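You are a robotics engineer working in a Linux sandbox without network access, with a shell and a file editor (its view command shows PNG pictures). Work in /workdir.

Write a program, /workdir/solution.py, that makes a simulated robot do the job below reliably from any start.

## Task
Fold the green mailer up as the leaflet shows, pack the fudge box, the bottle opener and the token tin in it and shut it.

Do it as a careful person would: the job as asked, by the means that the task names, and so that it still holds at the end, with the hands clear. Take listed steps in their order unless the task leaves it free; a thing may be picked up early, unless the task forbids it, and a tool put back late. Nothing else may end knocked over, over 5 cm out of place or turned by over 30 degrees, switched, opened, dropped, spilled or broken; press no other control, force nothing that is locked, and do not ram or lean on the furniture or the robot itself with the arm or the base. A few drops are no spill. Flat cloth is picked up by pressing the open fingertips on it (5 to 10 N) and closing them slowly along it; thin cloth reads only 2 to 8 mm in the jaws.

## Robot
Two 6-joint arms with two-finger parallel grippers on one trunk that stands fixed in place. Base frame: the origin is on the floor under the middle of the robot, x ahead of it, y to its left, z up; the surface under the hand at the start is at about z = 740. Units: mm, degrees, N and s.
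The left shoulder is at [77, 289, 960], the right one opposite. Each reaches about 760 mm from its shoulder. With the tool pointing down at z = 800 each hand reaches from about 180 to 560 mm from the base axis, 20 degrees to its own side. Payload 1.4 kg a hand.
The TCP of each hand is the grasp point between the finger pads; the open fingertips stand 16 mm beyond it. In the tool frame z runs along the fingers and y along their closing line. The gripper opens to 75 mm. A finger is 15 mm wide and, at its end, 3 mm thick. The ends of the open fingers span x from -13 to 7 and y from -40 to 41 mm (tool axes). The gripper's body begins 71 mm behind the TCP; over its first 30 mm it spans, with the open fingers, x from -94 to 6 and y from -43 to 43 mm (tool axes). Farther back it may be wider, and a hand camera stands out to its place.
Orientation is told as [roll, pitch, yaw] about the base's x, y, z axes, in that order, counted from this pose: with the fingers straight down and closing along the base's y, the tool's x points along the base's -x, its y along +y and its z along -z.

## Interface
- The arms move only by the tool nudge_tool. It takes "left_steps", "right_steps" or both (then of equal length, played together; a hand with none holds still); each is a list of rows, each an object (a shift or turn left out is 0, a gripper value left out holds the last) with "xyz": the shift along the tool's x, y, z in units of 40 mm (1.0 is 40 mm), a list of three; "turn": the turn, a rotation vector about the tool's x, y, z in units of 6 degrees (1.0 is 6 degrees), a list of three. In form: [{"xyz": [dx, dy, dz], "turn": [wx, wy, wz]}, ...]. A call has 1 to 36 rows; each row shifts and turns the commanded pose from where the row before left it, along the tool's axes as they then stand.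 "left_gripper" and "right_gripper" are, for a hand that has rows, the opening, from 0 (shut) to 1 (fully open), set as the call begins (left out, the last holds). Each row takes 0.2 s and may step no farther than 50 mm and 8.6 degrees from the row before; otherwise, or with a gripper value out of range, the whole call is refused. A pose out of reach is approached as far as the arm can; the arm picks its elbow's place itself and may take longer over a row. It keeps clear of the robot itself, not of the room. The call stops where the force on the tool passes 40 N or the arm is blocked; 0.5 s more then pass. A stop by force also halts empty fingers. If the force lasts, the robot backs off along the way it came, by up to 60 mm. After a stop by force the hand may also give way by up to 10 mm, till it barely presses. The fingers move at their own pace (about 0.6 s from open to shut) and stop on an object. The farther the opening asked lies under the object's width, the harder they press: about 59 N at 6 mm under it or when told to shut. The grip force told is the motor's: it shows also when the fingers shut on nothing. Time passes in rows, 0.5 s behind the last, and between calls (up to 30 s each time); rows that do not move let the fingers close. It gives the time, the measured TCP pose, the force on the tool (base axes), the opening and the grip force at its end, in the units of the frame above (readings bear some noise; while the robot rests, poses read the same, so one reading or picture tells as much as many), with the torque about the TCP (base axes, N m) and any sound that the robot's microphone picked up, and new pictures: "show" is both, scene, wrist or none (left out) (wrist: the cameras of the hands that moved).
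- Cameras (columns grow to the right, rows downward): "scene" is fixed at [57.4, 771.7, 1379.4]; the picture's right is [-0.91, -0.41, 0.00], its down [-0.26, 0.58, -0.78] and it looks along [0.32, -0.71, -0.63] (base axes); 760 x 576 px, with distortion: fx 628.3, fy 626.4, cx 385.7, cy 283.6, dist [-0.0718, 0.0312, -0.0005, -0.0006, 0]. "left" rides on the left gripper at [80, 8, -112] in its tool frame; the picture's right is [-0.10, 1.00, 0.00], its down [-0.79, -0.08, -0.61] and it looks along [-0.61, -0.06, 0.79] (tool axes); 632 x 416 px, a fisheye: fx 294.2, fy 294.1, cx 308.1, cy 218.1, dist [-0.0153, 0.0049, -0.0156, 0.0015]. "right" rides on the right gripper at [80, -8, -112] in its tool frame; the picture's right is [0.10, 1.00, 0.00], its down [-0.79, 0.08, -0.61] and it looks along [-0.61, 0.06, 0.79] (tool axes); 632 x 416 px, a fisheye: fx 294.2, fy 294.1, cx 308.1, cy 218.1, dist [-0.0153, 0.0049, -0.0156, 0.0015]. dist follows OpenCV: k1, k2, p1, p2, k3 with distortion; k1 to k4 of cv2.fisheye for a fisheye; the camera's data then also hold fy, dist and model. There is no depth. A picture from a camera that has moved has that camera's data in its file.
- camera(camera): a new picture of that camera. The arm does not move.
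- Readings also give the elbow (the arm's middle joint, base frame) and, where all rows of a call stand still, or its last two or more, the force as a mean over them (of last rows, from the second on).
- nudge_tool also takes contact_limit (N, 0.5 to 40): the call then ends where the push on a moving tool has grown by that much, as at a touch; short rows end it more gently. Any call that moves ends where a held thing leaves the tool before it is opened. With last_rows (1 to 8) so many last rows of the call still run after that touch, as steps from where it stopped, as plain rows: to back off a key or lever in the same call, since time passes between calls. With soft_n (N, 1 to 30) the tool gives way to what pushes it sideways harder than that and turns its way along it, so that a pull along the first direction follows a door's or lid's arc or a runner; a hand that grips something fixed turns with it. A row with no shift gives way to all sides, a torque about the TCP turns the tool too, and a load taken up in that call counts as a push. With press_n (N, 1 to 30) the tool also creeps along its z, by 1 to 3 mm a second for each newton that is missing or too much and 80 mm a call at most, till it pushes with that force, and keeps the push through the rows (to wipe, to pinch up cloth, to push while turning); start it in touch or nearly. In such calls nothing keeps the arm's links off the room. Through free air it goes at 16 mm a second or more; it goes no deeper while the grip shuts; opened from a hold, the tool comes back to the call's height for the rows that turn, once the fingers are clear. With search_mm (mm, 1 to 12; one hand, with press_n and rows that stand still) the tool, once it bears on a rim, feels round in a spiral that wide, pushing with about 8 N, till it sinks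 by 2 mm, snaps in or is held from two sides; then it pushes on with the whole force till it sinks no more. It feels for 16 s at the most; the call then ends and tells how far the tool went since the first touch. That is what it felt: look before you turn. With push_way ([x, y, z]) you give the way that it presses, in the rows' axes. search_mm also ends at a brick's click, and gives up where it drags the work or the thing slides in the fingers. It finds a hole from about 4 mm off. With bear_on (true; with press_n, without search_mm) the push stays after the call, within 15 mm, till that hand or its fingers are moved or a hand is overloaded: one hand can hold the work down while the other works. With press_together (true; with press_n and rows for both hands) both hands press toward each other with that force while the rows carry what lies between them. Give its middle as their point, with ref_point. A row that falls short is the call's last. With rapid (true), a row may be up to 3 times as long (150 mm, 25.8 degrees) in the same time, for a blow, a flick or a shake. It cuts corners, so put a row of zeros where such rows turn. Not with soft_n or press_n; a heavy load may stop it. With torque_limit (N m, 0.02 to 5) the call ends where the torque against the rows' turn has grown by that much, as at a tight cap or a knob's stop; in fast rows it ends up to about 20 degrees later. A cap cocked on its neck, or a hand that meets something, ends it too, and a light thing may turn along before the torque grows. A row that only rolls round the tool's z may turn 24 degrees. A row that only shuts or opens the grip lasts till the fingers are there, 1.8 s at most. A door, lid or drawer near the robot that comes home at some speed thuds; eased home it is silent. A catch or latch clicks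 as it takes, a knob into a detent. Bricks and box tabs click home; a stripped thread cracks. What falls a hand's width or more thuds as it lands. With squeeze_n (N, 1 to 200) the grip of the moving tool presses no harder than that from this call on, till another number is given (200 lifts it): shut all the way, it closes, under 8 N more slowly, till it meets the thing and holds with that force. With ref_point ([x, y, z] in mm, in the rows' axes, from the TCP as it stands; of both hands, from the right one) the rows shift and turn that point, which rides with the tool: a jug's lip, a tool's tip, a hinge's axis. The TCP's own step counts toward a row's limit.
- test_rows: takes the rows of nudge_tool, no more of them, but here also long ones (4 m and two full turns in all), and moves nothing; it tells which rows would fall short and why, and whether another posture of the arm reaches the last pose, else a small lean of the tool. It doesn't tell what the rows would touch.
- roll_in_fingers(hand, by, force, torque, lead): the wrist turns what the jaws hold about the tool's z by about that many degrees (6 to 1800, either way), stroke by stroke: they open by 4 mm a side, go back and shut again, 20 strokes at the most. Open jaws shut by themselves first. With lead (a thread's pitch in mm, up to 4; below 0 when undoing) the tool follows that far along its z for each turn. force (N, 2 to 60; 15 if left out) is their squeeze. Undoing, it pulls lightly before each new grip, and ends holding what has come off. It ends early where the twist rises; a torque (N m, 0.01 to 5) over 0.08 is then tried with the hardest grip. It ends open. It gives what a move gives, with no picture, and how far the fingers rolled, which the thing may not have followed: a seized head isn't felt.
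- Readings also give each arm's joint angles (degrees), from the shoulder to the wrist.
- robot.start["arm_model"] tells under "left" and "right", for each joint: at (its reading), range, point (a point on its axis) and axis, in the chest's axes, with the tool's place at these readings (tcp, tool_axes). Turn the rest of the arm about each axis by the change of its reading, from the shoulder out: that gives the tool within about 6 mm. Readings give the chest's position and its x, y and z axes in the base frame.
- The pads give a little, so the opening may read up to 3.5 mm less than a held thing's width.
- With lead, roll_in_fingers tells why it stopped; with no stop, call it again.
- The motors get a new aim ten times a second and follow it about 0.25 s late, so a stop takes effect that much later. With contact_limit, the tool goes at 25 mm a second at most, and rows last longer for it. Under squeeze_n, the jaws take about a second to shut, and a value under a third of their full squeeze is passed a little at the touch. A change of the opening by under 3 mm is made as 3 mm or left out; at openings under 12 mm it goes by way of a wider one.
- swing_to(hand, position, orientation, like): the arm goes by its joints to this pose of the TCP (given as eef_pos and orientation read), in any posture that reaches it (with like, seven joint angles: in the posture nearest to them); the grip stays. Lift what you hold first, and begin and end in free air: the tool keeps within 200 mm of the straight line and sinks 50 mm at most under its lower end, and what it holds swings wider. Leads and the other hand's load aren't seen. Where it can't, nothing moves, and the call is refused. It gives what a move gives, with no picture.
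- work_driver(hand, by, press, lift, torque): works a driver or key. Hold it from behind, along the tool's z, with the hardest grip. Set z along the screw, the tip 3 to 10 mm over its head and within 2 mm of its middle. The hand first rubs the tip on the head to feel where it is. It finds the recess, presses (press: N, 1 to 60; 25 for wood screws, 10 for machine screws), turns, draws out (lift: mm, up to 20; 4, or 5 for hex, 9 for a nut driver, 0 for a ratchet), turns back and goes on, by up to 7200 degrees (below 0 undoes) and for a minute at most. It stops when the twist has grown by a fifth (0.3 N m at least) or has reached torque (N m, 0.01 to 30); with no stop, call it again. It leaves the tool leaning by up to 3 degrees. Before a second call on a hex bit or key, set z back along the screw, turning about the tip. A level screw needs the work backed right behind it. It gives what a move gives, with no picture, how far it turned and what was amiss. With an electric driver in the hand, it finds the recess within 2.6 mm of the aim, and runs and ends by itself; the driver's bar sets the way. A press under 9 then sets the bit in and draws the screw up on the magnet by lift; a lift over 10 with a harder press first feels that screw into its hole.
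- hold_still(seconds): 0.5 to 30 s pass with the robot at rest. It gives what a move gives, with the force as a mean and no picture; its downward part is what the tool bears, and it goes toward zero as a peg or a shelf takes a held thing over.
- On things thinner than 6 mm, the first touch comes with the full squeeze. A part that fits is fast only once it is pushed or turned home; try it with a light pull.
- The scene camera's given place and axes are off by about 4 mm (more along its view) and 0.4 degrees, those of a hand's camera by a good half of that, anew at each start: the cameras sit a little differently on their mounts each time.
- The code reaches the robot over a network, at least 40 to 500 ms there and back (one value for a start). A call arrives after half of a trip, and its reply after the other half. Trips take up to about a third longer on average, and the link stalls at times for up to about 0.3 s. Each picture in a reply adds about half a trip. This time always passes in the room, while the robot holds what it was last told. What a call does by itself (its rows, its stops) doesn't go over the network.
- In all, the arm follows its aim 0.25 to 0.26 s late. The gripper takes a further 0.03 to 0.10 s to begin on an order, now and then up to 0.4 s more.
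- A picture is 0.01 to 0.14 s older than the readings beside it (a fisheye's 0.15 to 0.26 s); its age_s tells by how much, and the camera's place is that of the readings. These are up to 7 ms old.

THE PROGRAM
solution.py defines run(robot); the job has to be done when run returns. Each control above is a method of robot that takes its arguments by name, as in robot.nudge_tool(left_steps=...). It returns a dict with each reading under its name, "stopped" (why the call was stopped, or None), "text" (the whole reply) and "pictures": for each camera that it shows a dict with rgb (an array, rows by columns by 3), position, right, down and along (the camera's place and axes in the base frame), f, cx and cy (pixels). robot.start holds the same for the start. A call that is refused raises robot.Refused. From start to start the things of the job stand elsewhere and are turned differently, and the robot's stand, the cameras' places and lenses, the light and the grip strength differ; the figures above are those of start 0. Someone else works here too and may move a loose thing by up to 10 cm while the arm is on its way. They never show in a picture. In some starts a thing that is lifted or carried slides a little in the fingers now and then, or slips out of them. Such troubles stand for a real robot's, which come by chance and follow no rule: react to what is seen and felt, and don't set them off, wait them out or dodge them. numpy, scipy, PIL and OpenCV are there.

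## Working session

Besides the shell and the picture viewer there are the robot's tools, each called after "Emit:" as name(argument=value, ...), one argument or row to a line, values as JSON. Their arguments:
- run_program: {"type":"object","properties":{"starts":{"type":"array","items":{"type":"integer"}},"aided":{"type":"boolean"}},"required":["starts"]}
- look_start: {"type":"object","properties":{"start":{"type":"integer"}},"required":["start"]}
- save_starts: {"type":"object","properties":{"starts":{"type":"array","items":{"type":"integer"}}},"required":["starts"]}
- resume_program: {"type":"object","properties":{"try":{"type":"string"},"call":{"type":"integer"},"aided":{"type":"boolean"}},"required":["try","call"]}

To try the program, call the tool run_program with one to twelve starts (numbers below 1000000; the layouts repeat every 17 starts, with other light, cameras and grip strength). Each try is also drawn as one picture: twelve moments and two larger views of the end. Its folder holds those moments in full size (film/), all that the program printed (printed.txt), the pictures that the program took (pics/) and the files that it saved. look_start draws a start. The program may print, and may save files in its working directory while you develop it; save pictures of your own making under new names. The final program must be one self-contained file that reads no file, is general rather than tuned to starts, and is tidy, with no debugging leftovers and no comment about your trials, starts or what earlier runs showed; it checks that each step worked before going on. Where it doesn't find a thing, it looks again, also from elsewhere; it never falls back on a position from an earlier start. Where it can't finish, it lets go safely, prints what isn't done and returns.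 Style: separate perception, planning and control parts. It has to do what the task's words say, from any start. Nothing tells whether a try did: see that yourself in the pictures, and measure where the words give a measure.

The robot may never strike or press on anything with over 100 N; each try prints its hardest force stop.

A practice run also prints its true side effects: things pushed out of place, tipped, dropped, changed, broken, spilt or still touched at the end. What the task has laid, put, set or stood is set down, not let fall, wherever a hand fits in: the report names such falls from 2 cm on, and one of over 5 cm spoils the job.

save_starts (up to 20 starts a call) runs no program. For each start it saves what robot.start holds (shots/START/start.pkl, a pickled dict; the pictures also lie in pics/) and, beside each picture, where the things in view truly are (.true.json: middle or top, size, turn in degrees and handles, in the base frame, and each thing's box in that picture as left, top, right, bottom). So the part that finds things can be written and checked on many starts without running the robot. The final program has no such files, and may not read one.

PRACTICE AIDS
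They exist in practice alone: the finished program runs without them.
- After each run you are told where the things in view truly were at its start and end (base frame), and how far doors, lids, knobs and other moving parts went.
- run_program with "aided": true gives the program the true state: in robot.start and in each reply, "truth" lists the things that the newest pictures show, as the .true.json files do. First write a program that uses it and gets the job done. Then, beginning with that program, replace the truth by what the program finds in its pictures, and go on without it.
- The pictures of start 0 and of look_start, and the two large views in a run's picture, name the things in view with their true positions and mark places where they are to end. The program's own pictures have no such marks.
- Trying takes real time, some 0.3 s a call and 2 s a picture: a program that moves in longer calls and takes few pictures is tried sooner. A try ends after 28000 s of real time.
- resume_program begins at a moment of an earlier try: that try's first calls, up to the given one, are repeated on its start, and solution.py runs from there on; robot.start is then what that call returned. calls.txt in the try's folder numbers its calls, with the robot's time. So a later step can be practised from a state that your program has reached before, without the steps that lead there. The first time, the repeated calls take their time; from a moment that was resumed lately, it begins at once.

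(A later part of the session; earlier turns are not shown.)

```bash
cd /workdir; cat src/a_geom.py src/b_kin.py src/c_cam.py src/d_mailer.py src/e_see.py
```

```text
import numpy as np
import cv2
from scipy import ndimage, optimize
from scipy.spatial.transform import Rotation

# ======================================================================
# Geometry: poses are 4 x 4 matrices, lengths in mm, angles in degrees
# ======================================================================

DOWN = np.diag([-1.0, 1.0, -1.0])
TABLE_Z = 740.0


def rot(vector):
    """Rotation matrices from rotation vectors."""
    v = np.radians(np.asarray(vector, float))
    return Rotation.from_rotvec(v.reshape(-1, 3)).as_matrix().reshape(v.shape[:-1] + (3, 3))


def unrot(matrix):
    """Rotation vectors from rotation matrices."""
    m = np.asarray(matrix)[..., :3, :3]
    return np.degrees(Rotation.from_matrix(m.reshape(-1, 3, 3)).as_rotvec()).reshape(m.shape[:-2] + (3,))


def frame(rotation=np.eye(3), origin=(0, 0, 0)):
    rotation, origin = np.asarray(rotation, float), np.asarray(origin, float)
    pose = np.zeros(np.broadcast_shapes(rotation.shape[:-2], origin.shape[:-1]) + (4, 4))
    pose[..., :3, :3], pose[..., :3, 3], pose[..., 3, 3] = rotation, origin, 1
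    return pose


def shift(x, y, z):
    return frame(origin=(x, y, z))


def turn_about(point, vector):
    r = rot(vector)
    return frame(r, point - r @ np.asarray(point, float))


def flat_pose(x, y, yaw):
    """A frame that lies on the table."""
    return frame(rot([0, 0, yaw]), (x, y, TABLE_Z))


def yaw_of(pose):
    return np.degrees(np.arctan2(pose[1, 0], pose[0, 0]))


def wrap(angle, period=360):
    return (angle + period / 2) % period - period / 2


def apply(pose, points):
    return np.asarray(points, float) @ pose[:3, :3].T + pose[:3, 3]


def unit(v):
    v = np.asarray(v, float)
    return v / (np.linalg.norm(v, axis=-1, keepdims=True) + 1e-12)


def gap(a, b):
    """Shift and turn that lead from pose b to pose a."""
    turn = unrot(a[..., :3, :3] @ np.swapaxes(b[..., :3, :3], -1, -2))
    return np.concatenate([a[..., :3, 3] - b[..., :3, 3], turn], -1)


def nudged(pose, step):
    return frame(rot(step[..., 3:]) @ pose[..., :3, :3], pose[..., :3, 3] + step[..., :3])


def blend(a, b, share):
    return nudged(a, np.multiply.outer(share, gap(b, a)))


inv = np.linalg.inv


# ======================================================================
# Arm kinematics, and the model of how the true hand differs from its reading
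# ======================================================================

JOINTS = [0, 1, 3, 4, 5, 6]
STIFFNESS = np.radians([80, 80, 80, 40, 10, 10])           # N m per degree
FRICTION_LAG = np.array([0.3, 1.25, 0.9, 0.7, 0.7, 0.55])  # degrees
BACKLASH = 0.14
# joint zeros (6), base shift and turn (6), tool shift and turn (6), sag of joints 2 to 5 (4)
ERROR_SPREAD = np.array([1, 1, 1, 4, 1, 1, 15, 15, 8, 1, 1.5, 1, 2, 2, 2, .3, .3, .3, .05, .08, .3, .5])
ERROR_MEAN = np.concatenate([np.zeros(18), [0.03, 0.03, 0.5, 0.8]])


class Chain:
    """Forward and inverse kinematics of one arm; all methods take batches."""

    def __init__(self, model, chest):
        self.at = np.array(model["at"])[JOINTS]
        self.limits = np.array(model["range"])[JOINTS]
        self.points = np.array(model["point"])[JOINTS] + chest
        self.axes = unit(np.array(model["axis"])[JOINTS])
        axes = Rotation.from_matrix(np.array(model["tool_axes"]).T).as_matrix()
        self.tool = frame(axes, np.array(model["tcp"]) + chest)

    def links(self, q):
        """The tool's pose, and a point and the axis of each joint."""
        turns = rot((q - self.at)[..., None] * self.axes)
        moves = frame(turns, self.points - (turns @ self.points[..., None])[..., 0])
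        pose, points, axes = frame(origin=np.zeros(q.shape[:-1] + (3,))), [], []
        for i in range(6):
            points.append(pose[..., :3, :3] @ self.points[i] + pose[..., :3, 3])
            axes.append(pose[..., :3, :3] @ self.axes[i])
            pose = pose @ moves[..., i, :, :]
        return pose @ self.tool, np.stack(points, -2), np.stack(axes, -2)

    def read_pose(self, q):
        return self.links(q)[0]

    def jacobian(self, q, tool_point=(0, 0, 0)):
        """Shift (mm) and turn (degrees) per degree of each joint."""
        pose, points, axes = self.links(q)
        at = pose[..., :3, :3] @ np.asarray(tool_point, float) + pose[..., :3, 3]
        return np.swapaxes(np.concatenate([np.radians(np.cross(axes, at[..., None, :] - points)), axes], -1), -1, -2)

    def weight_torque(self, q):
        pose, points, axes = self.links(q)
        hand = pose[..., :3, :3] @ np.array([-43.0, 0, -110]) + pose[..., :3, 3]
        masses = [(points[..., 1:3, :].mean(-2), 1.3, 1), (points[..., 2:4, :].mean(-2), 1.0, 2),
                  (points[..., 4, :], 0.4, 3), (hand, 1.0, 5)]
        return sum((np.cross(c[..., None, :] - points, [0, 0, -9.81e-3 * kg]) * axes).sum(-1) * (np.arange(6) <= last)
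                   for c, kg, last in masses)

    def true_pose(self, q, errors):
        sag = self.weight_torque(q) * np.concatenate([[0], errors[18:22], [0]])
        base = shift(*errors[6:9]) @ turn_about(self.points[0], errors[9:12])
        return base @ self.read_pose(q + errors[:6] + sag) @ frame(rot(errors[15:18]), errors[12:15])

    def solve(self, poses, q, errors=None):
        """Joint angles for the poses (true ones, given errors), and by how many mm each is missed."""
        q = np.broadcast_to(q, poses.shape[:-2] + (6,)).copy()
        scale = np.array([1, 1, 1, 3, 3, 3.0])
        for _ in range(40):
            miss = gap(poses, self.read_pose(q) if errors is None else self.true_pose(q, errors)) * scale
            if np.abs(miss).max() < 0.03:
                break
            j = self.jacobian(q) * scale[:, None]
            jt = np.swapaxes(j, -1, -2)
            step = np.linalg.solve(jt @ j + 0.01 * np.eye(6), jt @ miss[..., None])[..., 0]
            step /= np.maximum(1, np.abs(step).max(-1, keepdims=True) / 25)
            q = np.clip(q + step, self.limits[:, 0] + 2, self.limits[:, 1] - 2)
        return q, np.linalg.norm(miss, axis=-1)


# ======================================================================
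# Perception: cameras
# ======================================================================

class View:
    """A picture with its lens; pose is the camera's frame (right, down, along)."""

    def __init__(self, picture):
        self.rgb = np.asarray(picture["rgb"], np.float32)
        self.focal = np.array([picture["f"], picture.get("fy", picture["f"])])
        self.centre = np.array([picture["cx"], picture["cy"]])
        self.dist = np.array(picture.get("dist", np.zeros(5)), float)
        self.fisheye = picture.get("model") == "fisheye"
        axes = Rotation.from_matrix(np.array([picture[k] for k in ("right", "down", "along")]).T).as_matrix()
        self.pose = frame(axes, picture["position"])

    def pixels(self, local):
        """Pixels of points given in the camera's frame, and which of them are in the picture."""
        x, y, z = np.moveaxis(local, -1, 0)
        k = self.dist
        if self.fisheye:
            r = np.hypot(x, y) + 1e-9
            a = np.arctan2(r, z)
            s = a * (1 + a**2 * (k[0] + a**2 * (k[1] + a**2 * (k[2] + a**2 * k[3])))) / r
            u, v, seen = x * s, y * s, a < 1.08
        else:
            x, y = x / np.maximum(z, 1), y / np.maximum(z, 1)
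            r2 = np.minimum(x * x + y * y, 4)
            s = 1 + r2 * (k[0] + r2 * (k[1] + r2 * k[4]))
            u = x * s + 2 * k[2] * x * y + k[3] * (r2 + 2 * x * x)
            v = y * s + k[2] * (r2 + 2 * y * y) + 2 * k[3] * x * y
            seen = (z > 1) & (r2 < 1.6)
        uv = np.stack([u, v], -1) * self.focal + self.centre
        size = np.array(self.rgb.shape[1::-1])
        return uv, seen & np.all((uv > 2) & (uv < size - 3), -1)

    def project(self, points, pose=None):
        pose = self.pose if pose is None else pose
        return self.pixels((np.asarray(points, float) - pose[:3, 3]) @ pose[:3, :3])

    def sample(self, uv, image=None):
        uv = uv.astype(np.float32)
        return cv2.remap(self.rgb if image is None else image, uv[..., 0], uv[..., 1], cv2.INTER_LINEAR)


FINGER_CORNERS = np.array([[6.5, -39, 15], [6.5, 39, 15]])


def finger_tips(view, mount):
    """Pixels of the two open fingertips, near where the camera's nominal mount puts them; None if unclear."""
    found = []
    for side in (-1, 1):
        tip, inside = view.project([FINGER_CORNERS[(side + 1) // 2], [-6, side * 39, -14]], mount)[0]
        corner = np.round(tip).astype(int) - 30
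        patch = cv2.GaussianBlur(view.rgb[corner[1]:corner[1] + 90, corner[0]:corner[0] + 60], (0, 0), 0.6)
        u, v = np.round(inside).astype(int) - corner
        finger = np.median(patch[v - 3:v + 4, u - 3:u + 4].reshape(-1, 3), 0)
        around = patch[12:18, 18:42].reshape(-1, 3)
        contrast = np.median(around, 0) - finger
        share = (patch - finger) @ contrast / (contrast @ contrast + 1e-6)
        if np.linalg.norm(contrast) < 20 or share[12:18, 18:42].std() > 0.15:
            return None
        labels = ndimage.label(ndimage.binary_opening(share < 0.5, np.ones((2, 2))))[0]
        rows, cols = np.nonzero((labels == labels[v, u]) & (labels > 0))
        if not len(rows):
            return None
        near = rows < rows.min() + 4
        seen = corner + [cols[near].mean(), rows[near].mean() - 2]
        if np.linalg.norm(seen - tip) > 14:
            return None
        found.append(seen)
    return np.array(found)


# ======================================================================
# The mailer: panels as cut from the flat blank. x runs along the long walls, y toward the lid.
# ======================================================================

BOARD = 2.6
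LEFT, RIGHT = -1, 1


def mirrored(half):
    return half + [(-x, y) for x, y in half[::-1]]


def blank_panels():
    """name: (parent, a point of the crease, the flat direction away from the crease, outline)."""
    notch = [(10, -121.8), (7, -114.8), (0.1, -111.8)]
    panels = {
        "base": (None, None, None, mirrored([(98.4, -59), (98.4, 59)])),
        "front": ("base", (0, -59), (0, -1), mirrored(notch[::-1] + [(95, -121.8), (95, -59)])),
        "back": ("base", (0, 59), (0, 1), mirrored([(95, 59), (95, 122)])),
        "lid": ("back", (0, 122), (0, 1), mirrored([(87, 122), (87, 236.7)])),
        "tuck": ("lid", (0, 236.7), (0, 1), mirrored([(82.5, 236.7), (82.2, 274.6), (77, 286.9), (65.1, 294.4)])),
    }
    ear = [(95, 62), (145, 62), (149.5, 66), (149.5, 104.1), (124.4, 118), (95, 119.9)]
    wing = [(87, 124.7), (99.9, 127.3), (112.5, 135.5), (126.3, 150.2), (140.8, 172.9), (140.8, 211.8), (87, 230.8)]
    for s in (LEFT, RIGHT):
        for name, parent, crease, outline in (
                ("front ear", "front", 95, [(x, -y) for x, y in ear]),
                ("back ear", "back", 95, ear),
                ("outer", "base", 98.4, [(98.4, -60.5), (161.3, -60.5), (161.3, 60.5), (98.4, 60.5)]),
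                ("top", ("outer", s), 161.3, [(161.3, -56.6), (168.1, -56.3), (168.1, 56.3), (161.3, 56.6)]),
                ("inner", ("top", s), 168.1, [(168.1, -56.3), (228.7, -53.4), (228.7, 53.4), (168.1, 56.3)]),
                ("wing", "lid", 87, wing)):
            panels[name, s] = (parent, (s * crease, 0), (s, 0), [(s * x, y) for x, y in outline])
    return panels


PANELS = blank_panels()


def panel_poses(angles):
    """Where each panel's flat coordinates lie in the base panel's frame, at these crease angles."""
    poses = {}
    for name, (parent, crease, away, _) in PANELS.items():
        if parent is None:
            poses[name] = np.eye(4)
        else:
            axis = np.array([away[1], -away[0], 0.0])
            poses[name] = poses[parent] @ turn_about(np.array([*crease, BOARD / 2]), axis * angles.get(name, 0))
    return poses


def on_panel(name, angles, point):
    """Where a point of a panel, given in flat coordinates, lies at these crease angles."""
    return apply(panel_poses(angles)[name], point)


def on_blank(points):
    """Which flat points lie on the card."""
    shapes = [np.array(p[3], np.float32) for p in PANELS.values()]
    return np.array([any(cv2.pointPolygonTest(s, (float(x), float(y)), False) >= 0 for s in shapes) for x, y in points])


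def blank_rim(step=4.0):
    """Points along the flat blank's outer rim, with their outward normals."""
    points, normals = [], []
    for *_, outline in PANELS.values():
        corners = np.array(outline, float)
        sense = np.sign(cv2.contourArea(corners.astype(np.float32), True))
        for a, b in zip(corners, np.roll(corners, -1, 0)):
            length = np.linalg.norm(b - a)
            if length > 11:
                along = np.linspace(3, length - 3, max(2, int(length / step)))
                points += list(a + np.outer(along, (b - a) / length))
                normals += [sense * np.array([b[1] - a[1], a[0] - b[0]]) / length] * len(along)
    points, normals = np.array(points), np.array(normals)
    tab = (np.abs(points[:, 0]) > 225) & (np.abs(np.abs(points[:, 1]) - 31) < 13)
    keep = ~on_blank(points + 5 * normals) & ~tab
    return (np.column_stack([points[keep], np.full(keep.sum(), BOARD)]),
            np.column_stack([normals[keep], np.zeros(keep.sum())]))


RIM, RIM_NORMALS = blank_rim()


# ======================================================================
# Perception: the flat blank
# ======================================================================

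def rim_edges(view, camera, reach):
    """Where green gives way to the table near each rim point; camera is in the blank's frame."""
    uv, seen = view.project(RIM, camera)
    tangent = unit(view.project(RIM + np.cross(RIM_NORMALS, [0, 0, 1]), camera)[0] - uv)
    normal = tangent[:, ::-1] * [1, -1]
    normal *= np.sign(((view.project(RIM + RIM_NORMALS, camera)[0] - uv) * normal).sum(1))[:, None]
    steps = np.arange(-reach - 4, reach + 4.1, 0.5)
    colour = view.sample(uv[:, None] + steps[:, None] * normal[:, None], cv2.GaussianBlur(view.rgb, (0, 0), 0.7))
    green, red = colour[..., 1] - colour[..., 0], colour[..., 0]
    drop = green[:, 6:-10] - green[:, 10:-6]
    i, k = np.arange(len(RIM)), np.clip(drop.argmax(1), 1, drop.shape[1] - 2)
    a, b, c = drop[i, k - 1], drop[i, k], drop[i, k + 1]
    offset = steps[k + 8] + 0.5 * np.clip(0.5 * (a - c) / (a - 2 * b + c - 1e-6), -1, 1)
    seen &= (green[i, k + 2] > 5) & (green[i, k + 15] < -18) & (red[i, k + 15] > 1.3 * red[i, k + 2])
    return uv + offset[:, None] * normal, normal, seen


def fit_camera_to_blank(view, camera, reaches=(35, 25, 12, 6, 3, 3)):
    """The camera's pose in the flat blank's frame, from a guess of it; None if too little of the rim fits."""
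    step = np.zeros(6)
    for reach in reaches:
        edges, normal, seen = rim_edges(view, nudged(camera, step), reach)
        if seen.sum() < 30:
            return None

        def misfit(s):
            across = ((view.project(RIM[seen], nudged(camera, s))[0] - edges[seen]) * normal[seen]).sum(1)
            return np.concatenate([across, s[:3] / 40, s[3:] / 10])

        fit = optimize.least_squares(misfit, step, loss="cauchy", f_scale=reach / 5, x_scale=[1, 1, 1, .3, .3, .3])
        step = fit.x
    return nudged(camera, step) if (np.abs(fit.fun[:-6]) < 0.7).sum() >= 100 else None
```

```bash
cd /workdir; cat src/f_ctl.py
```

```text
# ======================================================================
# Control: the arms, commanded in true room coordinates
# ======================================================================

TIP = np.array([0.0, 0, 16])   # the shut fingertips in the tool's frame


class Trouble(Exception):
    """A step did not work."""


class Arm:
    def __init__(self, name, start):
        self.name = name
        self.chain = Chain(start["arm_model"][name], np.array(start["chest position"]))
        self.errors = ERROR_MEAN.copy()
        self.sightings = []
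        self.heading = np.zeros(6)
        self.push = np.zeros(6)
        self.lags = np.array([-FRICTION_LAG, FRICTION_LAG])
        self.run_up = np.zeros(6)
        self.take(start)
        self.aim, self.aim_q, self.goal_q = self.reading, self.q, self.q
        self.mount = self.nominal_mount = inv(self.reading) @ View(start["pictures"][name]).pose

    def take(self, reply):
        turn = Rotation.from_euler("xyz", reply[self.name + "_orientation"], degrees=True).as_matrix()
        self.reading = frame(turn @ DOWN, reply[self.name + "_eef_pos"])
        self.q = self.chain.solve(self.reading, np.array(reply[self.name + "_joint angles"])[JOINTS])[0]
        self.force = np.array(reply.get(self.name + "_mean force", reply[self.name + "_wrist_force"]))
        self.width = reply[self.name + "_gripper_width"]

    @property
    def link_q(self):
        """The links' angles: the motors' angles less the play in the gears."""
        return self.q - BACKLASH * np.clip((self.aim_q - self.q) / FRICTION_LAG, -1, 1)

    @property
    def pose(self):
        """Where the fingertips truly are."""
        return self.chain.true_pose(self.link_q, self.errors) @ shift(*TIP)

    @property
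    def goal(self):
        """Where the fingertips were last sent."""
        return self.chain.true_pose(self.goal_q, self.errors) @ shift(*TIP)

    @property
    def camera(self):
        return self.chain.true_pose(self.link_q, self.errors) @ self.mount

    @property
    def load(self):
        """The force that the fingertips exert, from how far the soft joints stay behind their aims."""
        jacobian = self.chain.jacobian(self.q, TIP)[:3] * np.degrees(1e-3)
        behind = self.aim_q - self.q - self.lags.mean(0) - 0.7 * self.heading * FRICTION_LAG
        return np.linalg.lstsq((jacobian / STIFFNESS / FRICTION_LAG).T, behind / FRICTION_LAG, rcond=None)[0]

    def easy_lean(self, points, more=0):
        """The lean toward the shoulder that brings points on the table well within reach."""
        home = self.chain.points[0, :2] - np.asarray(points)[..., :2]
        return unit(home) * (more + np.maximum(0, np.linalg.norm(home, axis=-1, keepdims=True) - 440) * 0.23)

    def joints_for(self, poses):
        return self.chain.solve(poses @ shift(*-TIP), self.goal_q, self.errors)

    def plan(self, poses, forces):
        """Joint aims that follow the poses in spite of friction, and push with the forces."""
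        q, miss = self.joints_for(poses)
        if miss.max() > 4:
            raise Trouble(f"the {self.name} hand cannot reach {np.round(poses[miss.argmax(), :3, 3])}")
        jacobian = self.chain.jacobian(q, TIP) * np.repeat([np.degrees(1e-3), 1], 3)[:, None]
        push = (jacobian[:, :forces.shape[1]] * forces[..., None]).sum(1) / STIFFNESS
        aims = []
        for row, extra in zip(q, push):
            moved = row - self.goal_q
            self.heading = np.clip(self.heading + moved / 0.15, -1, 1)
            self.run_up = np.where(moved * self.run_up >= 0, self.run_up + moved, moved)
            aims.append(row + self.lead(self.heading) + extra)
            self.goal_q, self.push = row, extra
        return np.array(aims)

    def lead(self, heading):
        """How far the aim has to run ahead of joints that move this way."""
        return self.lags.mean(0) + heading * ((self.lags[1] - self.lags[0]) / 2 + BACKLASH)

    def learn_lags(self):
        """After a free move, note how far each joint that ran a good way stayed behind its aim."""
        for way, sign in enumerate((-1, 1)):
            lag = sign * np.clip(sign * (self.aim_q - self.q), 0.3 * FRICTION_LAG, 1.7 * FRICTION_LAG)
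            self.lags[way] += np.where(sign * self.run_up > 3, 0.25 * (lag - self.lags[way]), 0)

    def correction(self):
        """A joint aim that takes each joint the rest of the way to its goal."""
        miss = self.goal_q - self.link_q
        lag = self.aim_q - self.q
        far = np.abs(miss) > 0.15
        onward = lag * np.sign(miss) > 0.6 * FRICTION_LAG
        aim = np.where(onward, self.aim_q + 0.8 * miss, self.goal_q + self.lead(0.8 * np.sign(miss)))
        self.heading = np.where(far, np.sign(miss), self.heading)
        return np.where(far, aim, self.aim_q)

    def calibrate(self, blanks):
        """Fit the error model to the sightings: (link angles, blank number, camera in the blank's frame)."""
        q = np.array([s[0] for s in self.sightings])
        seen = np.array([blanks[s[1]] @ s[2] for s in self.sightings]) @ inv(self.mount)

        def misfit(errors):
            miss = gap(seen, self.chain.true_pose(q, errors)) / [.7, .7, .7, .15, .15, .15]
            return np.concatenate([miss.ravel(), (errors - ERROR_MEAN) / ERROR_SPREAD])

        fit = optimize.least_squares(misfit, self.errors, x_scale=ERROR_SPREAD)
        self.errors = fit.x
        return np.abs(fit.fun[:6 * len(q)]).max()


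class Rig:
    """Both arms."""

    def __init__(self, robot):
        self.robot = robot
        self.left, self.right = Arm("left", robot.start), Arm("right", robot.start)
        self.arms = [self.left, self.right]
        self.reply = robot.start

    def take(self, reply):
        self.reply = reply
        for arm in self.arms:
            arm.take(reply)

    def send(self, aims, grips=None, **options):
        """Play joint aims, {arm: rows}; returns False if the robot stopped or fell short."""
        count = max(len(a) for a in aims.values())
        tracks = {arm: np.vstack([arm.aim_q, a] + [a[-1:]] * (count - len(a))) for arm, a in aims.items()}
        strides = np.array([gap(p[1:], p[:-1]) for p in (arm.chain.read_pose(t) for arm, t in tracks.items())])
        parts = np.maximum(np.linalg.norm(strides[..., :3], axis=-1) / 45, np.linalg.norm(strides[..., 3:], axis=-1) / 8)
        times = np.concatenate([i + np.arange(1, n + 1) / n for i, n in enumerate(parts.max(0).astype(int) + 1)])
        for first in range(0, len(times), 36):
            call = dict(options)
            for arm, track in tracks.items():
                q = np.array([np.interp(times[first:first + 36], np.arange(count + 1), joint) for joint in track.T]).T
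                poses = arm.chain.read_pose(q)
                steps = inv(np.concatenate([[arm.aim], poses[:-1]])) @ poses
                call[arm.name + "_steps"] = [{"xyz": (s[:3, 3] / 40).tolist(), "turn": (unrot(s) / 6).tolist()}
                                             for s in steps]
                if grips and arm in grips:
                    call[arm.name + "_gripper"] = float(np.clip(grips[arm] / 75, 0, 1))
                arm.aim, arm.aim_q = poses[-1], q[-1]
            self.take(self.robot.nudge_tool(**call))
            if self.reply["stopped"] or "short" in self.reply["text"]:
                log("STOP", self.reply["stopped"], [l for l in self.reply["text"].split("\n") if "short" in l])
                for arm in tracks:
                    arm.aim, arm.aim_q, arm.goal_q = arm.reading, arm.q, arm.q
                return False
        return True

    def move(self, paths, speed=150, push=None, grips=None, wait=0, rest=1, **options):
        """Take the fingertips through poses, {arm: poses}, in step with each other. push: {arm: force or forces}."""
        ways = {arm: np.concatenate([[arm.goal], np.reshape(p, (-1, 4, 4))]) for arm, p in paths.items()}
        legs = np.array([gap(w[1:], w[:-1]) for w in ways.values()])
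        lengths = np.maximum(np.linalg.norm(legs[..., :3], axis=-1), 4 * np.linalg.norm(legs[..., 3:], axis=-1)).max(0)
        marks = np.concatenate([[0], np.cumsum(lengths + 1e-3)])
        count = int(marks[-1] / (0.2 * speed)) + 1
        at = np.interp(np.arange(1 - wait, count + 1) / count * marks[-1], marks, np.arange(len(marks)))
        leg = np.minimum(at.astype(int), len(lengths) - 1)
        aims = {}
        for (arm, way), steps in zip(ways.items(), legs):
            poses = nudged(way[leg], steps[leg] * (at - leg)[:, None])
            forces = (np.zeros((len(lengths), 1)) + (push or {}).get(arm, np.zeros(3)))[leg]
            rows = arm.plan(poses, forces)
            aims[arm] = np.vstack([rows] + [rows[-1:]] * rest)
        done = self.send(aims, grips, **options)
        if done and rest >= 2 and not push:
            for arm in aims:
                arm.learn_lags()
        return done

    def press(self, forces, first=0.08):
        """Lean on what the fingertips touch, building the forces up gently."""
        shares = [s for s in (0.08, 0.16, 0.3, 0.6, 1, 1) if s >= first]
        return self.send({arm: arm.plan(np.array([arm.goal] * len(shares)), np.outer(shares, force))
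                          for arm, force in forces.items()})

    def settle(self, *arms, within=1.2, tries=3):
        """Bring free hands the last millimetres to their goals."""
        for _ in range(tries):
            off = [arm for arm in arms if np.linalg.norm(arm.pose[:3, 3] - arm.goal[:3, 3]) > within]
            if not off or not self.send({arm: np.array([arm.correction()] * 2) for arm in off}):
                break

    def grip(self, widths, **options):
        return self.send({arm: arm.aim_q[None] for arm in widths}, widths, **options)

    def look(self, arm=None):
        """A new picture from a hand's camera, placed by the error model, or from the scene camera."""
        name = arm.name if arm else "scene"
        reply = self.robot.camera(camera=name)
        view = View(reply["pictures"][name])
        if arm:
            if arm.name + "_eef_pos" in reply:
                self.take(reply)
            view.pose = arm.camera
        self.seen = reply
        return view


def hand(point, yaw=0, lean=(0, 0)):
    """A fingertip pose: fingers down, the hand's bulk toward yaw, then the wrist leant over toward lean (x, y)."""
    return frame(rot(np.asarray(lean, float) @ [[0, 1, 0], [-1, 0, 0]]) @ rot([0, 0, yaw]) @ DOWN, point)


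class Bench:
    """The mailer's frame; with side -1 it is mirrored, so that one plan serves both ends."""

    def __init__(self, box, side=1):
        self.frame = box @ np.diag([side, 1.0, 1, 1])
        self.flip = np.diag([1, side, 1.0, 1])

    def place(self, poses):
        return self.frame @ np.asarray(poses) @ self.flip

    def hand(self, points, yaw, lean=(0, 0)):
        return self.place(hand(points, yaw, lean))

    def vector(self, v):
        return np.asarray(v, float) @ self.frame[:3, :3].T

    def wrench(self, force, lever):
        force = self.vector(force)
        return np.concatenate([force, np.cross(self.vector(lever), force) / 1000])

    def tip(self, arm):
        return apply(inv(self.frame), arm.pose[:3, 3])
```

```bash
cd /workdir; cat src/g_job.py
```

```text
# ======================================================================
# Control: the steps of the job
# ======================================================================

UP = np.array([0.0, 0, 1])
TABLE_FRICTION = 0.55
PIN = 18


def wall_force(angle, lever=52, width=190):
    """The push that holds a crease at this angle."""
    return 2.26 * width * np.radians(0.45 * angle + 5.5) / lever


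def drag_spots(box, target, edge):
    """A spot on the flat card for each hand: far apart, on the table and in reach all the way."""
    grid = np.mgrid[-210:211:15, -105:271:15].reshape(2, -1).T
    ring = 14 * np.array([[1, 0], [0, 1], [-1, 0], [0, -1]])
    spots = np.array([p for p in grid if on_blank(p + ring).all()])
    tracks = np.array([apply(b, np.column_stack([spots, 0 * spots[:, 0]]))[:, :2] for b in blend(box, target, np.linspace(0, 1, 5))])
    on_base = (np.abs(spots) < [110, 70]).all(1)
    worth = []
    for side in (1, -1):
        far = np.linalg.norm(tracks - [60, 300 * side], axis=-1).max(0)
        worth.append(-2 * np.maximum(0, far - 500) - 60 * on_base - 1000 * (tracks[..., 0].min(0) < max(edge + 30, 305)))
    apart = np.minimum((tracks[:, :, None, 1] - tracks[:, None, :, 1]).min(0), 300)
    left, right = np.unravel_index((apart + worth[0][:, None] + worth[1] - 0.01 * np.abs(spots).sum(1)).argmax(), apart.shape)
    return spots[left], spots[right]


class Job:
    def __init__(self, rig):
        self.rig = rig
        self.box = None
        self.angles = {}

    def arm_at(self, side):
        """The arm on the robot's left (-1) or right (1)."""
        return self.rig.left if side == LEFT else self.rig.right

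    def lift(self, *arms, by=60):
        """Straight up; the fingers part first, so that nothing clings to them."""
        self.rig.move({arm: shift(0, 0, by) @ arm.goal for arm in arms}, grips={arm: max(arm.width, 14) for arm in arms}, wait=3)

    def park(self, *arms):
        self.rig.move({arm: hand([300, 380 if arm is self.rig.left else -380, 960]) for arm in arms}, speed=220)

    def come_down(self, poses, height=70, **options):
        """From above along the fingers, and slowly for the last bit."""
        self.rig.move({arm: [shift(*p[:3, 2] * z / p[2, 2]) @ p for z in (height, 15)] for arm, p in poses.items()},
                      speed=180, rest=2, **options)
        self.rig.move({arm: shift(0, 0, 2) @ p for arm, p in poses.items()}, speed=40)

    def slide(self, spots, target, press=9):
        """Press a fingertip of each hand on the card, {arm: (spot, yaw)}, and carry it to the target pose."""
        boxes = blend(self.box, target, np.linspace(0, 1, 9))
        ways = {}
        for arm, (spot, yaw) in spots.items():
            track = np.array([apply(b, [*spot, BOARD]) for b in boxes])
            ways[arm] = hand(track, yaw, arm.easy_lean(track) + [0, 12 if arm is self.rig.left else -20])
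        self.come_down({arm: way[0] for arm, way in ways.items()}, 110, grips={arm: 0 for arm in ways})
        self.rig.press({arm: -press * UP for arm in ways})
        self.rig.move({arm: way[1:] for arm, way in ways.items()}, speed=70, rest=2,
                      push={arm: press * (TABLE_FRICTION * unit(np.diff(way[:, :3, 3], axis=0)) - UP) for arm, way in ways.items()})
        for arm in ways: note("slid", arm, Bench(np.eye(4)))
        self.rig.move({arm: shift(0, 0, 6) @ arm.pose for arm in ways}, speed=40)
        self.lift(*ways, by=110)
        self.box = target

    def turn_sideways(self):
        self.edge = 325
        target = flat_pose(425, 0, 0)
        for _ in range(5):
            off = gap(target, self.box)
            if np.linalg.norm(off[:2]) < 15 and abs(off[5]) < 5:
                return
            stage = blend(self.box, target, min(1, 65 / abs(off[5])))
            left, right = drag_spots(self.box, stage, self.edge)
            log(left, right)
            self.slide({self.rig.left: (left, -30), self.rig.right: (right, 30)}, stage)
            self.locate()

    def pinch_up(self, arm, bench, edge, out, span, yaw, lean, squeeze=8, tilts=(26, 38)):
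        """Raise a flat flap a little: one pad takes its edge, the other stands on the card behind its crease."""
        rig = self.rig
        edge, out = np.array([*edge, 0.0]), np.array([*out, 0.0])
        axis, heel = np.cross(out, UP), edge - span * out + BOARD * UP

        def stance(width, tilt, back=0):
            return bench.place(turn_about(heel, tilt * axis) @ hand(heel + (width / 2 - back) * out, yaw, lean))

        above = stance(75, -2, (75 - span) * 0.4)
        rig.move({arm: [shift(0, 0, z) @ above for z in (60, 12)]}, grips={arm: 75}, rest=2, squeeze_n=squeeze)
        rig.settle(arm)
        rig.move({arm: above}, speed=30, rest=0)
        rig.press({arm: -5 * UP}, 0.3)
        note("landed", arm, bench)
        rig.grip({arm: span})
        note("gathered", arm, bench)
        heel += ((bench.tip(arm) - heel) @ out - span / 2) * out
        rig.move({arm: stance(span, -2)}, push={arm: -6 * UP}, rest=0)
        rig.press({arm: bench.wrench(-18 * UP, -8 * out)}, 0.6)
        on_heel = bench.wrench(-18 * UP - 3 * out, -span / 2 * out)
        for top in tilts:
            rig.grip({arm: span - 6})
            note("shut", arm, bench)
            rig.move({arm: [stance(span, t) for t in np.linspace(0, top, 4)[1:]]}, push={arm: on_heel}, speed=150)
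            note("tilted", arm, bench)
            if top < tilts[-1]:
                rig.move({arm: [stance(75, top), stance(75, top / 2), stance(75, 0)]}, grips={arm: 75}, speed=100,
                         push={arm: bench.wrench(-18 * UP, -25 * out)})
                note("again", arm, bench)
                rig.move({arm: stance(span, 0)}, push={arm: bench.wrench(-18 * UP, -25 * out)}, rest=0)
        rig.grip({arm: 75}, squeeze_n=200)
        rig.move({arm: shift(*bench.vector(25 * out + 60 * UP)) @ arm.goal}, speed=100)
        note("pinched", arm, bench)

    def sweep(self, worker, poses, forces, holder, stand, speed=60, rest=1):
        """One hand pushes along poses while the other pins the base against that push."""
        forces = np.zeros((len(poses), 3)) + forces
        return self.rig.move({worker: poses, holder: [stand] * len(poses)}, speed=speed, rest=rest,
                             push={worker: forces, holder: forces * [-1, -1, 0] - PIN * UP})

    def drive(self, worker, poses, forces, holder, stand, bench, stride=2, gain=0.15):
        """Sweep in short stretches, and push harder or softer by how far the hand lags after each."""
        extra = aside = 0
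        for first in range(0, len(poses), stride):
            part = slice(first, first + stride)
            ways = unit(forces[part])
            self.sweep(worker, poses[part], forces[part] + extra * ways + aside * bench.vector([1, 0, 0]), holder, stand, 70)
            note(f"drive {extra:.1f} {aside:.1f}", worker, bench)
            lag = gap(worker.goal, worker.pose)[:3]
            extra = np.clip(extra + gain * lag @ ways[-1], -2, 9)
            aside = np.clip(aside + 0.1 * lag @ bench.vector([1, 0, 0]), -3, 3)

    def push_wall(self, name, angles, bench, worker, grip, holder, stand, along=0, rest=3):
        """Push a long wall through these angles, near its top."""
        def tip(angle):
            return on_panel(name, {name: angle}, [along, np.sign(PANELS[name][1][1]) * 111, -3.2])

        forces = [wall_force(a) * unit(tip(a + 1) - tip(a - 1)) if a > before else np.zeros(3)
                  for a, before in zip(angles, [2 * angles[0] - angles[1], *angles])]
        self.sweep(worker, bench.hand([tip(a) for a in angles], *grip), bench.vector(forces), holder, stand, 70, rest)
        note("pushed", worker, bench)

    def flatten(self, name, bench, worker, grips, holder, stand, along=0):
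        """Press a long wall that leans far in almost flat, so that it springs back to upright."""
        def tip(angle):
            return on_panel(name, {name: angle}, [along, np.sign(PANELS[name][1][1]) * 112, -2])

        angles = np.array([148, 154, 160, 160, 160, 160])
        forces = [(wall_force(a) + 0.3 * (a - 138)) * unit(tip(a + 1) - tip(a - 1)) for a in angles]
        self.drive(worker, bench.hand([tip(a) for a in angles], *grips), bench.vector(forces), holder, stand, bench, 1, 0.4)

    def dwell(self, seconds=5):
        """A crease that is held for some seconds springs back less."""
        self.rig.take(self.rig.robot.hold_still(seconds=seconds))
        note("held")

    def sideways_bench(self):
        """With +x toward the robot; also the arms by the front wall and by the lid."""
        near = -np.sign(self.box[0, 0])
        return Bench(self.box, near), self.arm_at(-near), self.arm_at(near)

    def loosen_ends(self):
        bench, by_front, by_lid = self.sideways_bench()
        self.rig.move({by_lid: bench.hand([0, 260, 110], 180, (15, 10))})
        self.pinch_up(by_front, bench, (30, -121.8), (0, -1), 67, 180, (22, 0))
        self.rig.move({by_front: bench.hand([30, -110, 110], 180, (15, -30))})
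        self.locate()
        need("front wall", 8)
        self.pinch_up(by_lid, self.sideways_bench()[0], (0, 294.4), (0, 1), 65, 180, (22, 0))
        self.locate()
        need("tuck flap", 8)

    def fold_back(self):
        bench, holder, worker = self.sideways_bench()
        grip, stand = (180, (8, 52)), bench.hand([12, -32, 2], 180, (12, -52))
        self.come_down({worker: bench.hand([0, 307, 3], *grip), holder: stand}, 70, grips={worker: 0, holder: 0})
        self.rig.press({holder: -PIN * UP})
        self.sweep(worker, bench.hand([[0, 307, 5], [0, 282, 5]], *grip), bench.vector([0, -1, 0]), holder, stand, 40, 2)
        note("under", worker, bench)
        tips = [on_panel("tuck", {"back": 42 * t, "lid": 18 * t, "tuck": 15 + 10 * t}, [0, 294.4, -3.2])
                - 14 * unit([0, 0.7, 1]) for t in np.linspace(0.15, 1, 7)]
        self.sweep(worker, bench.hand(tips, *grip), 0, holder, stand, 80)
        note("raised", worker, bench)
        tips = [on_panel("lid", {"back": b, "lid": l}, [0, y, -3.2]) for b, l, y in ((52, 18, 215), (60, 14, 170), (68, 8, 130))]
        self.sweep(worker, bench.hand(tips, *grip), bench.vector([[0, -1, 0.5], [0, -2.5, 0.5], [0, -4, 1]]), holder, stand, 80)
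        note("slid", worker, bench)
        self.push_wall("back", np.linspace(75, 140, 6), bench, worker, grip, holder, stand, rest=0)
        self.flatten("back", bench, worker, (180, (8, 40)), holder, stand)
        self.push_wall("back", [140, 120, 100, 85, 70], bench, worker, grip, holder, stand, rest=0)
        self.rig.move({worker: bench.hand([0, 130, 50], *grip), holder: shift(*bench.vector([0, -100, 70])) @ holder.goal},
                      grips={holder: 14}, wait=3)
        self.angles.update(back=92, lid=0, tuck=21)
        self.locate()

    def fold_front(self):
        bench, worker, stop = self.sideways_bench()
        stand = bench.hand([30, 65, 0], 180, (10, 45))
        # wall angle, lean of the hand, the fingertips' y and z, force along y and z
        way = np.array([[19, 16, -136, 5, 0, 0], [19, 16, -120, 5, 4, 0], [27, 13, -118, 11, 6, 0],
                        [36, 10, -115, 17, 6, 0], [48, 6, -108, 25, 6, 0], [60, 3, -98, 32, 6, -0.5],
                        [75, 0, -83, 39, 6, -1], [90, 0, -67, 44, 6, -1.5], [105, 0, -49, 48, 7, -2],
                        [118, 10, -35, 47, 7.5, -3], [130, 20, -27, 42, 7.5, -5], [141, 28, -20, 35, 7.5, -7]])
        poses = bench.hand(np.column_stack([30 + 0 * way[:, 0], way[:, 2:4]]), 180, np.column_stack([15 + 0 * way[:, 0], -way[:, 1]]))
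        forces = bench.vector(np.column_stack([0 * way[:, 0], way[:, 4:]]))
        self.come_down({worker: poses[0], stop: stand}, 45, grips={worker: 0, stop: 0})
        self.rig.press({stop: -PIN * UP})
        self.drive(worker, poses[1:], forces[1:], stop, stand, bench)
        self.flatten("front", bench, worker, (180, (15, -28)), stop, stand, 30)
        self.push_wall("front", [140, 120, 100, 85, 70], bench, worker, (180, (15, -25)), stop, stand, 30, 0)
        self.rig.move({worker: bench.hand([30, -130, 110], 180, (15, -20)), stop: shift(*bench.vector([0, 90, 70])) @ stop.goal}, wait=2)
        self.angles.update(front=92)
        self.locate()

    def turn_square(self):
        bench, other, arm = self.sideways_bench()
        hold = bench.hand([45, -63, 42], 180, (6, -5))
        self.rig.move({arm: [bench.hand([40, 200, 275], 180, (15, 45)), bench.hand([55, -50, 270], 180, (20, 35)),
                             bench.hand([50, -63, 170], 180, (12, 0)), shift(0, 0, 60) @ hold],
                       other: [bench.hand([0, -330, 150], 180, (10, -10))] * 4}, speed=220)
        self.rig.move({arm: [shift(0, 0, 40) @ hold, hold]}, grips={arm: 45}, speed=120, rest=2)
        self.rig.grip({arm: 0})
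        note("gripped", arm, bench)
        target = flat_pose(400, 0, -90)
        box, self.box = self.box, target
        self.rig.move({arm: blend(box, target, np.linspace(0, 1, 7)) @ inv(box) @ hold}, speed=120, rest=2)
        self.rig.grip({arm: 40})
        self.lift(arm)
        self.locate()

    def pin_base(self, side):
        """The other arm pins the base at its far end, while the arm on this side works."""
        holder = self.arm_at(-side)
        stand = Bench(self.box, -side).hand([42, -22, 2], 90, (12, -16))
        self.rig.move({holder: shift(0, 0, 110) @ stand}, grips={holder: 0}, speed=200, rest=0)
        self.come_down({holder: stand}, 50)
        self.rig.press({holder: -PIN * UP})
        return holder, stand

    def fold_ears(self, side):
        bench, worker = Bench(self.box, side), self.arm_at(side)
        self.rig.move({worker: bench.hand([200, -10, 110], 35, (30, -10))}, grips={worker: 0})
        holder, stand = self.pin_base(side)
        # ear angle, the hand's yaw and lean
        for wall, way, grips in (("back", 1, [[-32, 45, 33, -5], [0, 45, 33, -3], [45, 30, 27, -28], [90, 22, 20, -38], [135, 22, 20, -38]]),
                                 ("front", -1, [[-32, 20, 25, -12], [90, 20, 22, -5], [135, 20, 27, 0]])):
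            ear, grips = (wall + " ear", 1), np.array(grips)

            def tip(angle, lever=40):
                return on_panel(ear, {wall: 78, ear: angle}, [95 + lever, way * 78, -6])

            def pose(angle, lever=40):
                yaw, *lean = [np.interp(angle, grips[:, 0], column) for column in grips.T[1:]]
                return bench.hand(tip(angle, lever), yaw, lean)

            start = pose(-32, 47)
            self.sweep(worker, [shift(*bench.vector(v)) @ start for v in ([50, -25 * way, 45], [35, 0, 15], [0, 0, 0])], 0, holder, stand, 140, 0)
            angles = np.linspace(0, 135, 9)
            forces = [bench.vector(wall_force(a, 40, 40) * unit((tip(a + 1) - tip(a - 1)) * [1, 1, 0])) for a in angles]
            self.sweep(worker, [pose(a) for a in angles[:4]], forces[:4], holder, stand, 80, 0)
            note(wall + " ear 50", worker, bench)
            self.sweep(worker, [pose(a) for a in angles[4:]], forces[4:], holder, stand, 80, 2)
            note(wall + " ear over", worker, bench)
            self.dwell(3)
            back = [pose(a) for a in (110, 80, 45)]
            self.sweep(worker, back + [shift(*bench.vector([55, -25 * way, 45])) @ back[-1]], 0, holder, stand, 130, 0)
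            note("let go", worker, bench)
        self.lift(holder, by=110)
        self.locate()

    def raise_side(self, side):
        rig, worker = self.rig, self.arm_at(side)
        outer, top, inner = (("outer", 1), ("top", 1), ("inner", 1))
        self.pinch_up(worker, Bench(self.box, side), (228.7, -8), (1, 0), 65, 90, (0, -25), 6, (24, 26))
        self.locate()
        need(("left" if side < 0 else "right") + " inner wall", 3)
        bench, lean = Bench(self.box, side), (48, -8)
        self.rig.move({worker: bench.hand([242, -15, 50], 90, lean)}, grips={worker: 0})
        holder, stand = self.pin_base(side)
        self.sweep(worker, bench.hand([[242, -15, 15]], 90, lean), 0, holder, stand, 120, 2)
        self.sweep(worker, bench.hand([[242, -15, 4], [218, -15, 4]], 90, lean), bench.vector([[0, 0, 0], [-1, 0, 0]]), holder, stand, 40, 2)
        note("under", worker, bench)
        tips = [on_panel(inner, {outer: 45 * t, top: 4 + 13 * t, inner: 7 + 8 * t}, [228.7, -15, -3.2])
                - 13 * unit([0.6, 0, 1]) for t in np.linspace(0.2, 1, 5)]
        self.sweep(worker, bench.hand(tips + [[125, -15, 75]], 90, lean), bench.vector([-1, 0, 0.5]), holder, stand, 70)
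        note("raised", worker, bench)
        self.held = stand

    def roll_side(self, side):
        rig, worker, holder, stand, bench = self.rig, self.arm_at(side), self.arm_at(-side), self.held, Bench(self.box, side)

        def straddle(width, tilt, height, out=0):
            toe = np.array([100.5 + out, -20, height])
            return bench.place(turn_about(toe, [0, tilt, 0]) @ hand(toe - [width / 2, 0, 0], 90, (0, -16)))

        rig.grip({worker: 47})
        self.sweep(worker, [straddle(47, 48, 53, 8)], bench.vector([-2, 0, 0]), holder, stand, 80)
        note("upright", worker, bench)
        self.sweep(worker, [straddle(47, 32, 53, 2), straddle(47, 18, 54)], bench.vector([-1, 0, -1.5]), holder, stand, 80, 2)
        note("rolled", worker, bench)
        push = np.array([-1, 0, -2.0])
        for tilt, height in ((12, 52), (5, 44), (0, 33)):
            push[0] += 0.25 * (gap(worker.goal, worker.pose)[:3] @ bench.vector([1, 0, 0]))
            self.sweep(worker, [straddle(47, tilt, height)], bench.vector(push), holder, stand, 60, 2)
            note(f"down {push[0]:.1f}", worker, bench)
            push += [-0.7, 0, -0.7]
        rig.move({worker: straddle(11, 0, 18)}, push={worker: bench.vector([-3, 0, -6])}, speed=25, grips={worker: 0}, squeeze_n=14, rest=3)
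        note("shut", worker, bench)
        rig.move({worker: straddle(11, 0, 14)}, push={worker: bench.vector([0, 0, -16])}, speed=5, rest=2)
        note("pressed", worker, bench)
        rig.grip({worker: 0}, squeeze_n=40)
        note("hard", worker, bench)
        rig.move({worker: straddle(11, 0, 18)}, grips={worker: 30}, squeeze_n=200, rest=3)
        note("open", worker, bench)
        self.lift(worker, holder, by=100)
        self.locate()

    STEPS = ["turn_sideways", "loosen_ends", "fold_back", "fold_front", "turn_square", "fold_ears 1", "fold_ears -1", "raise_side 1", "roll_side 1", "raise_side -1", "roll_side -1"]
```

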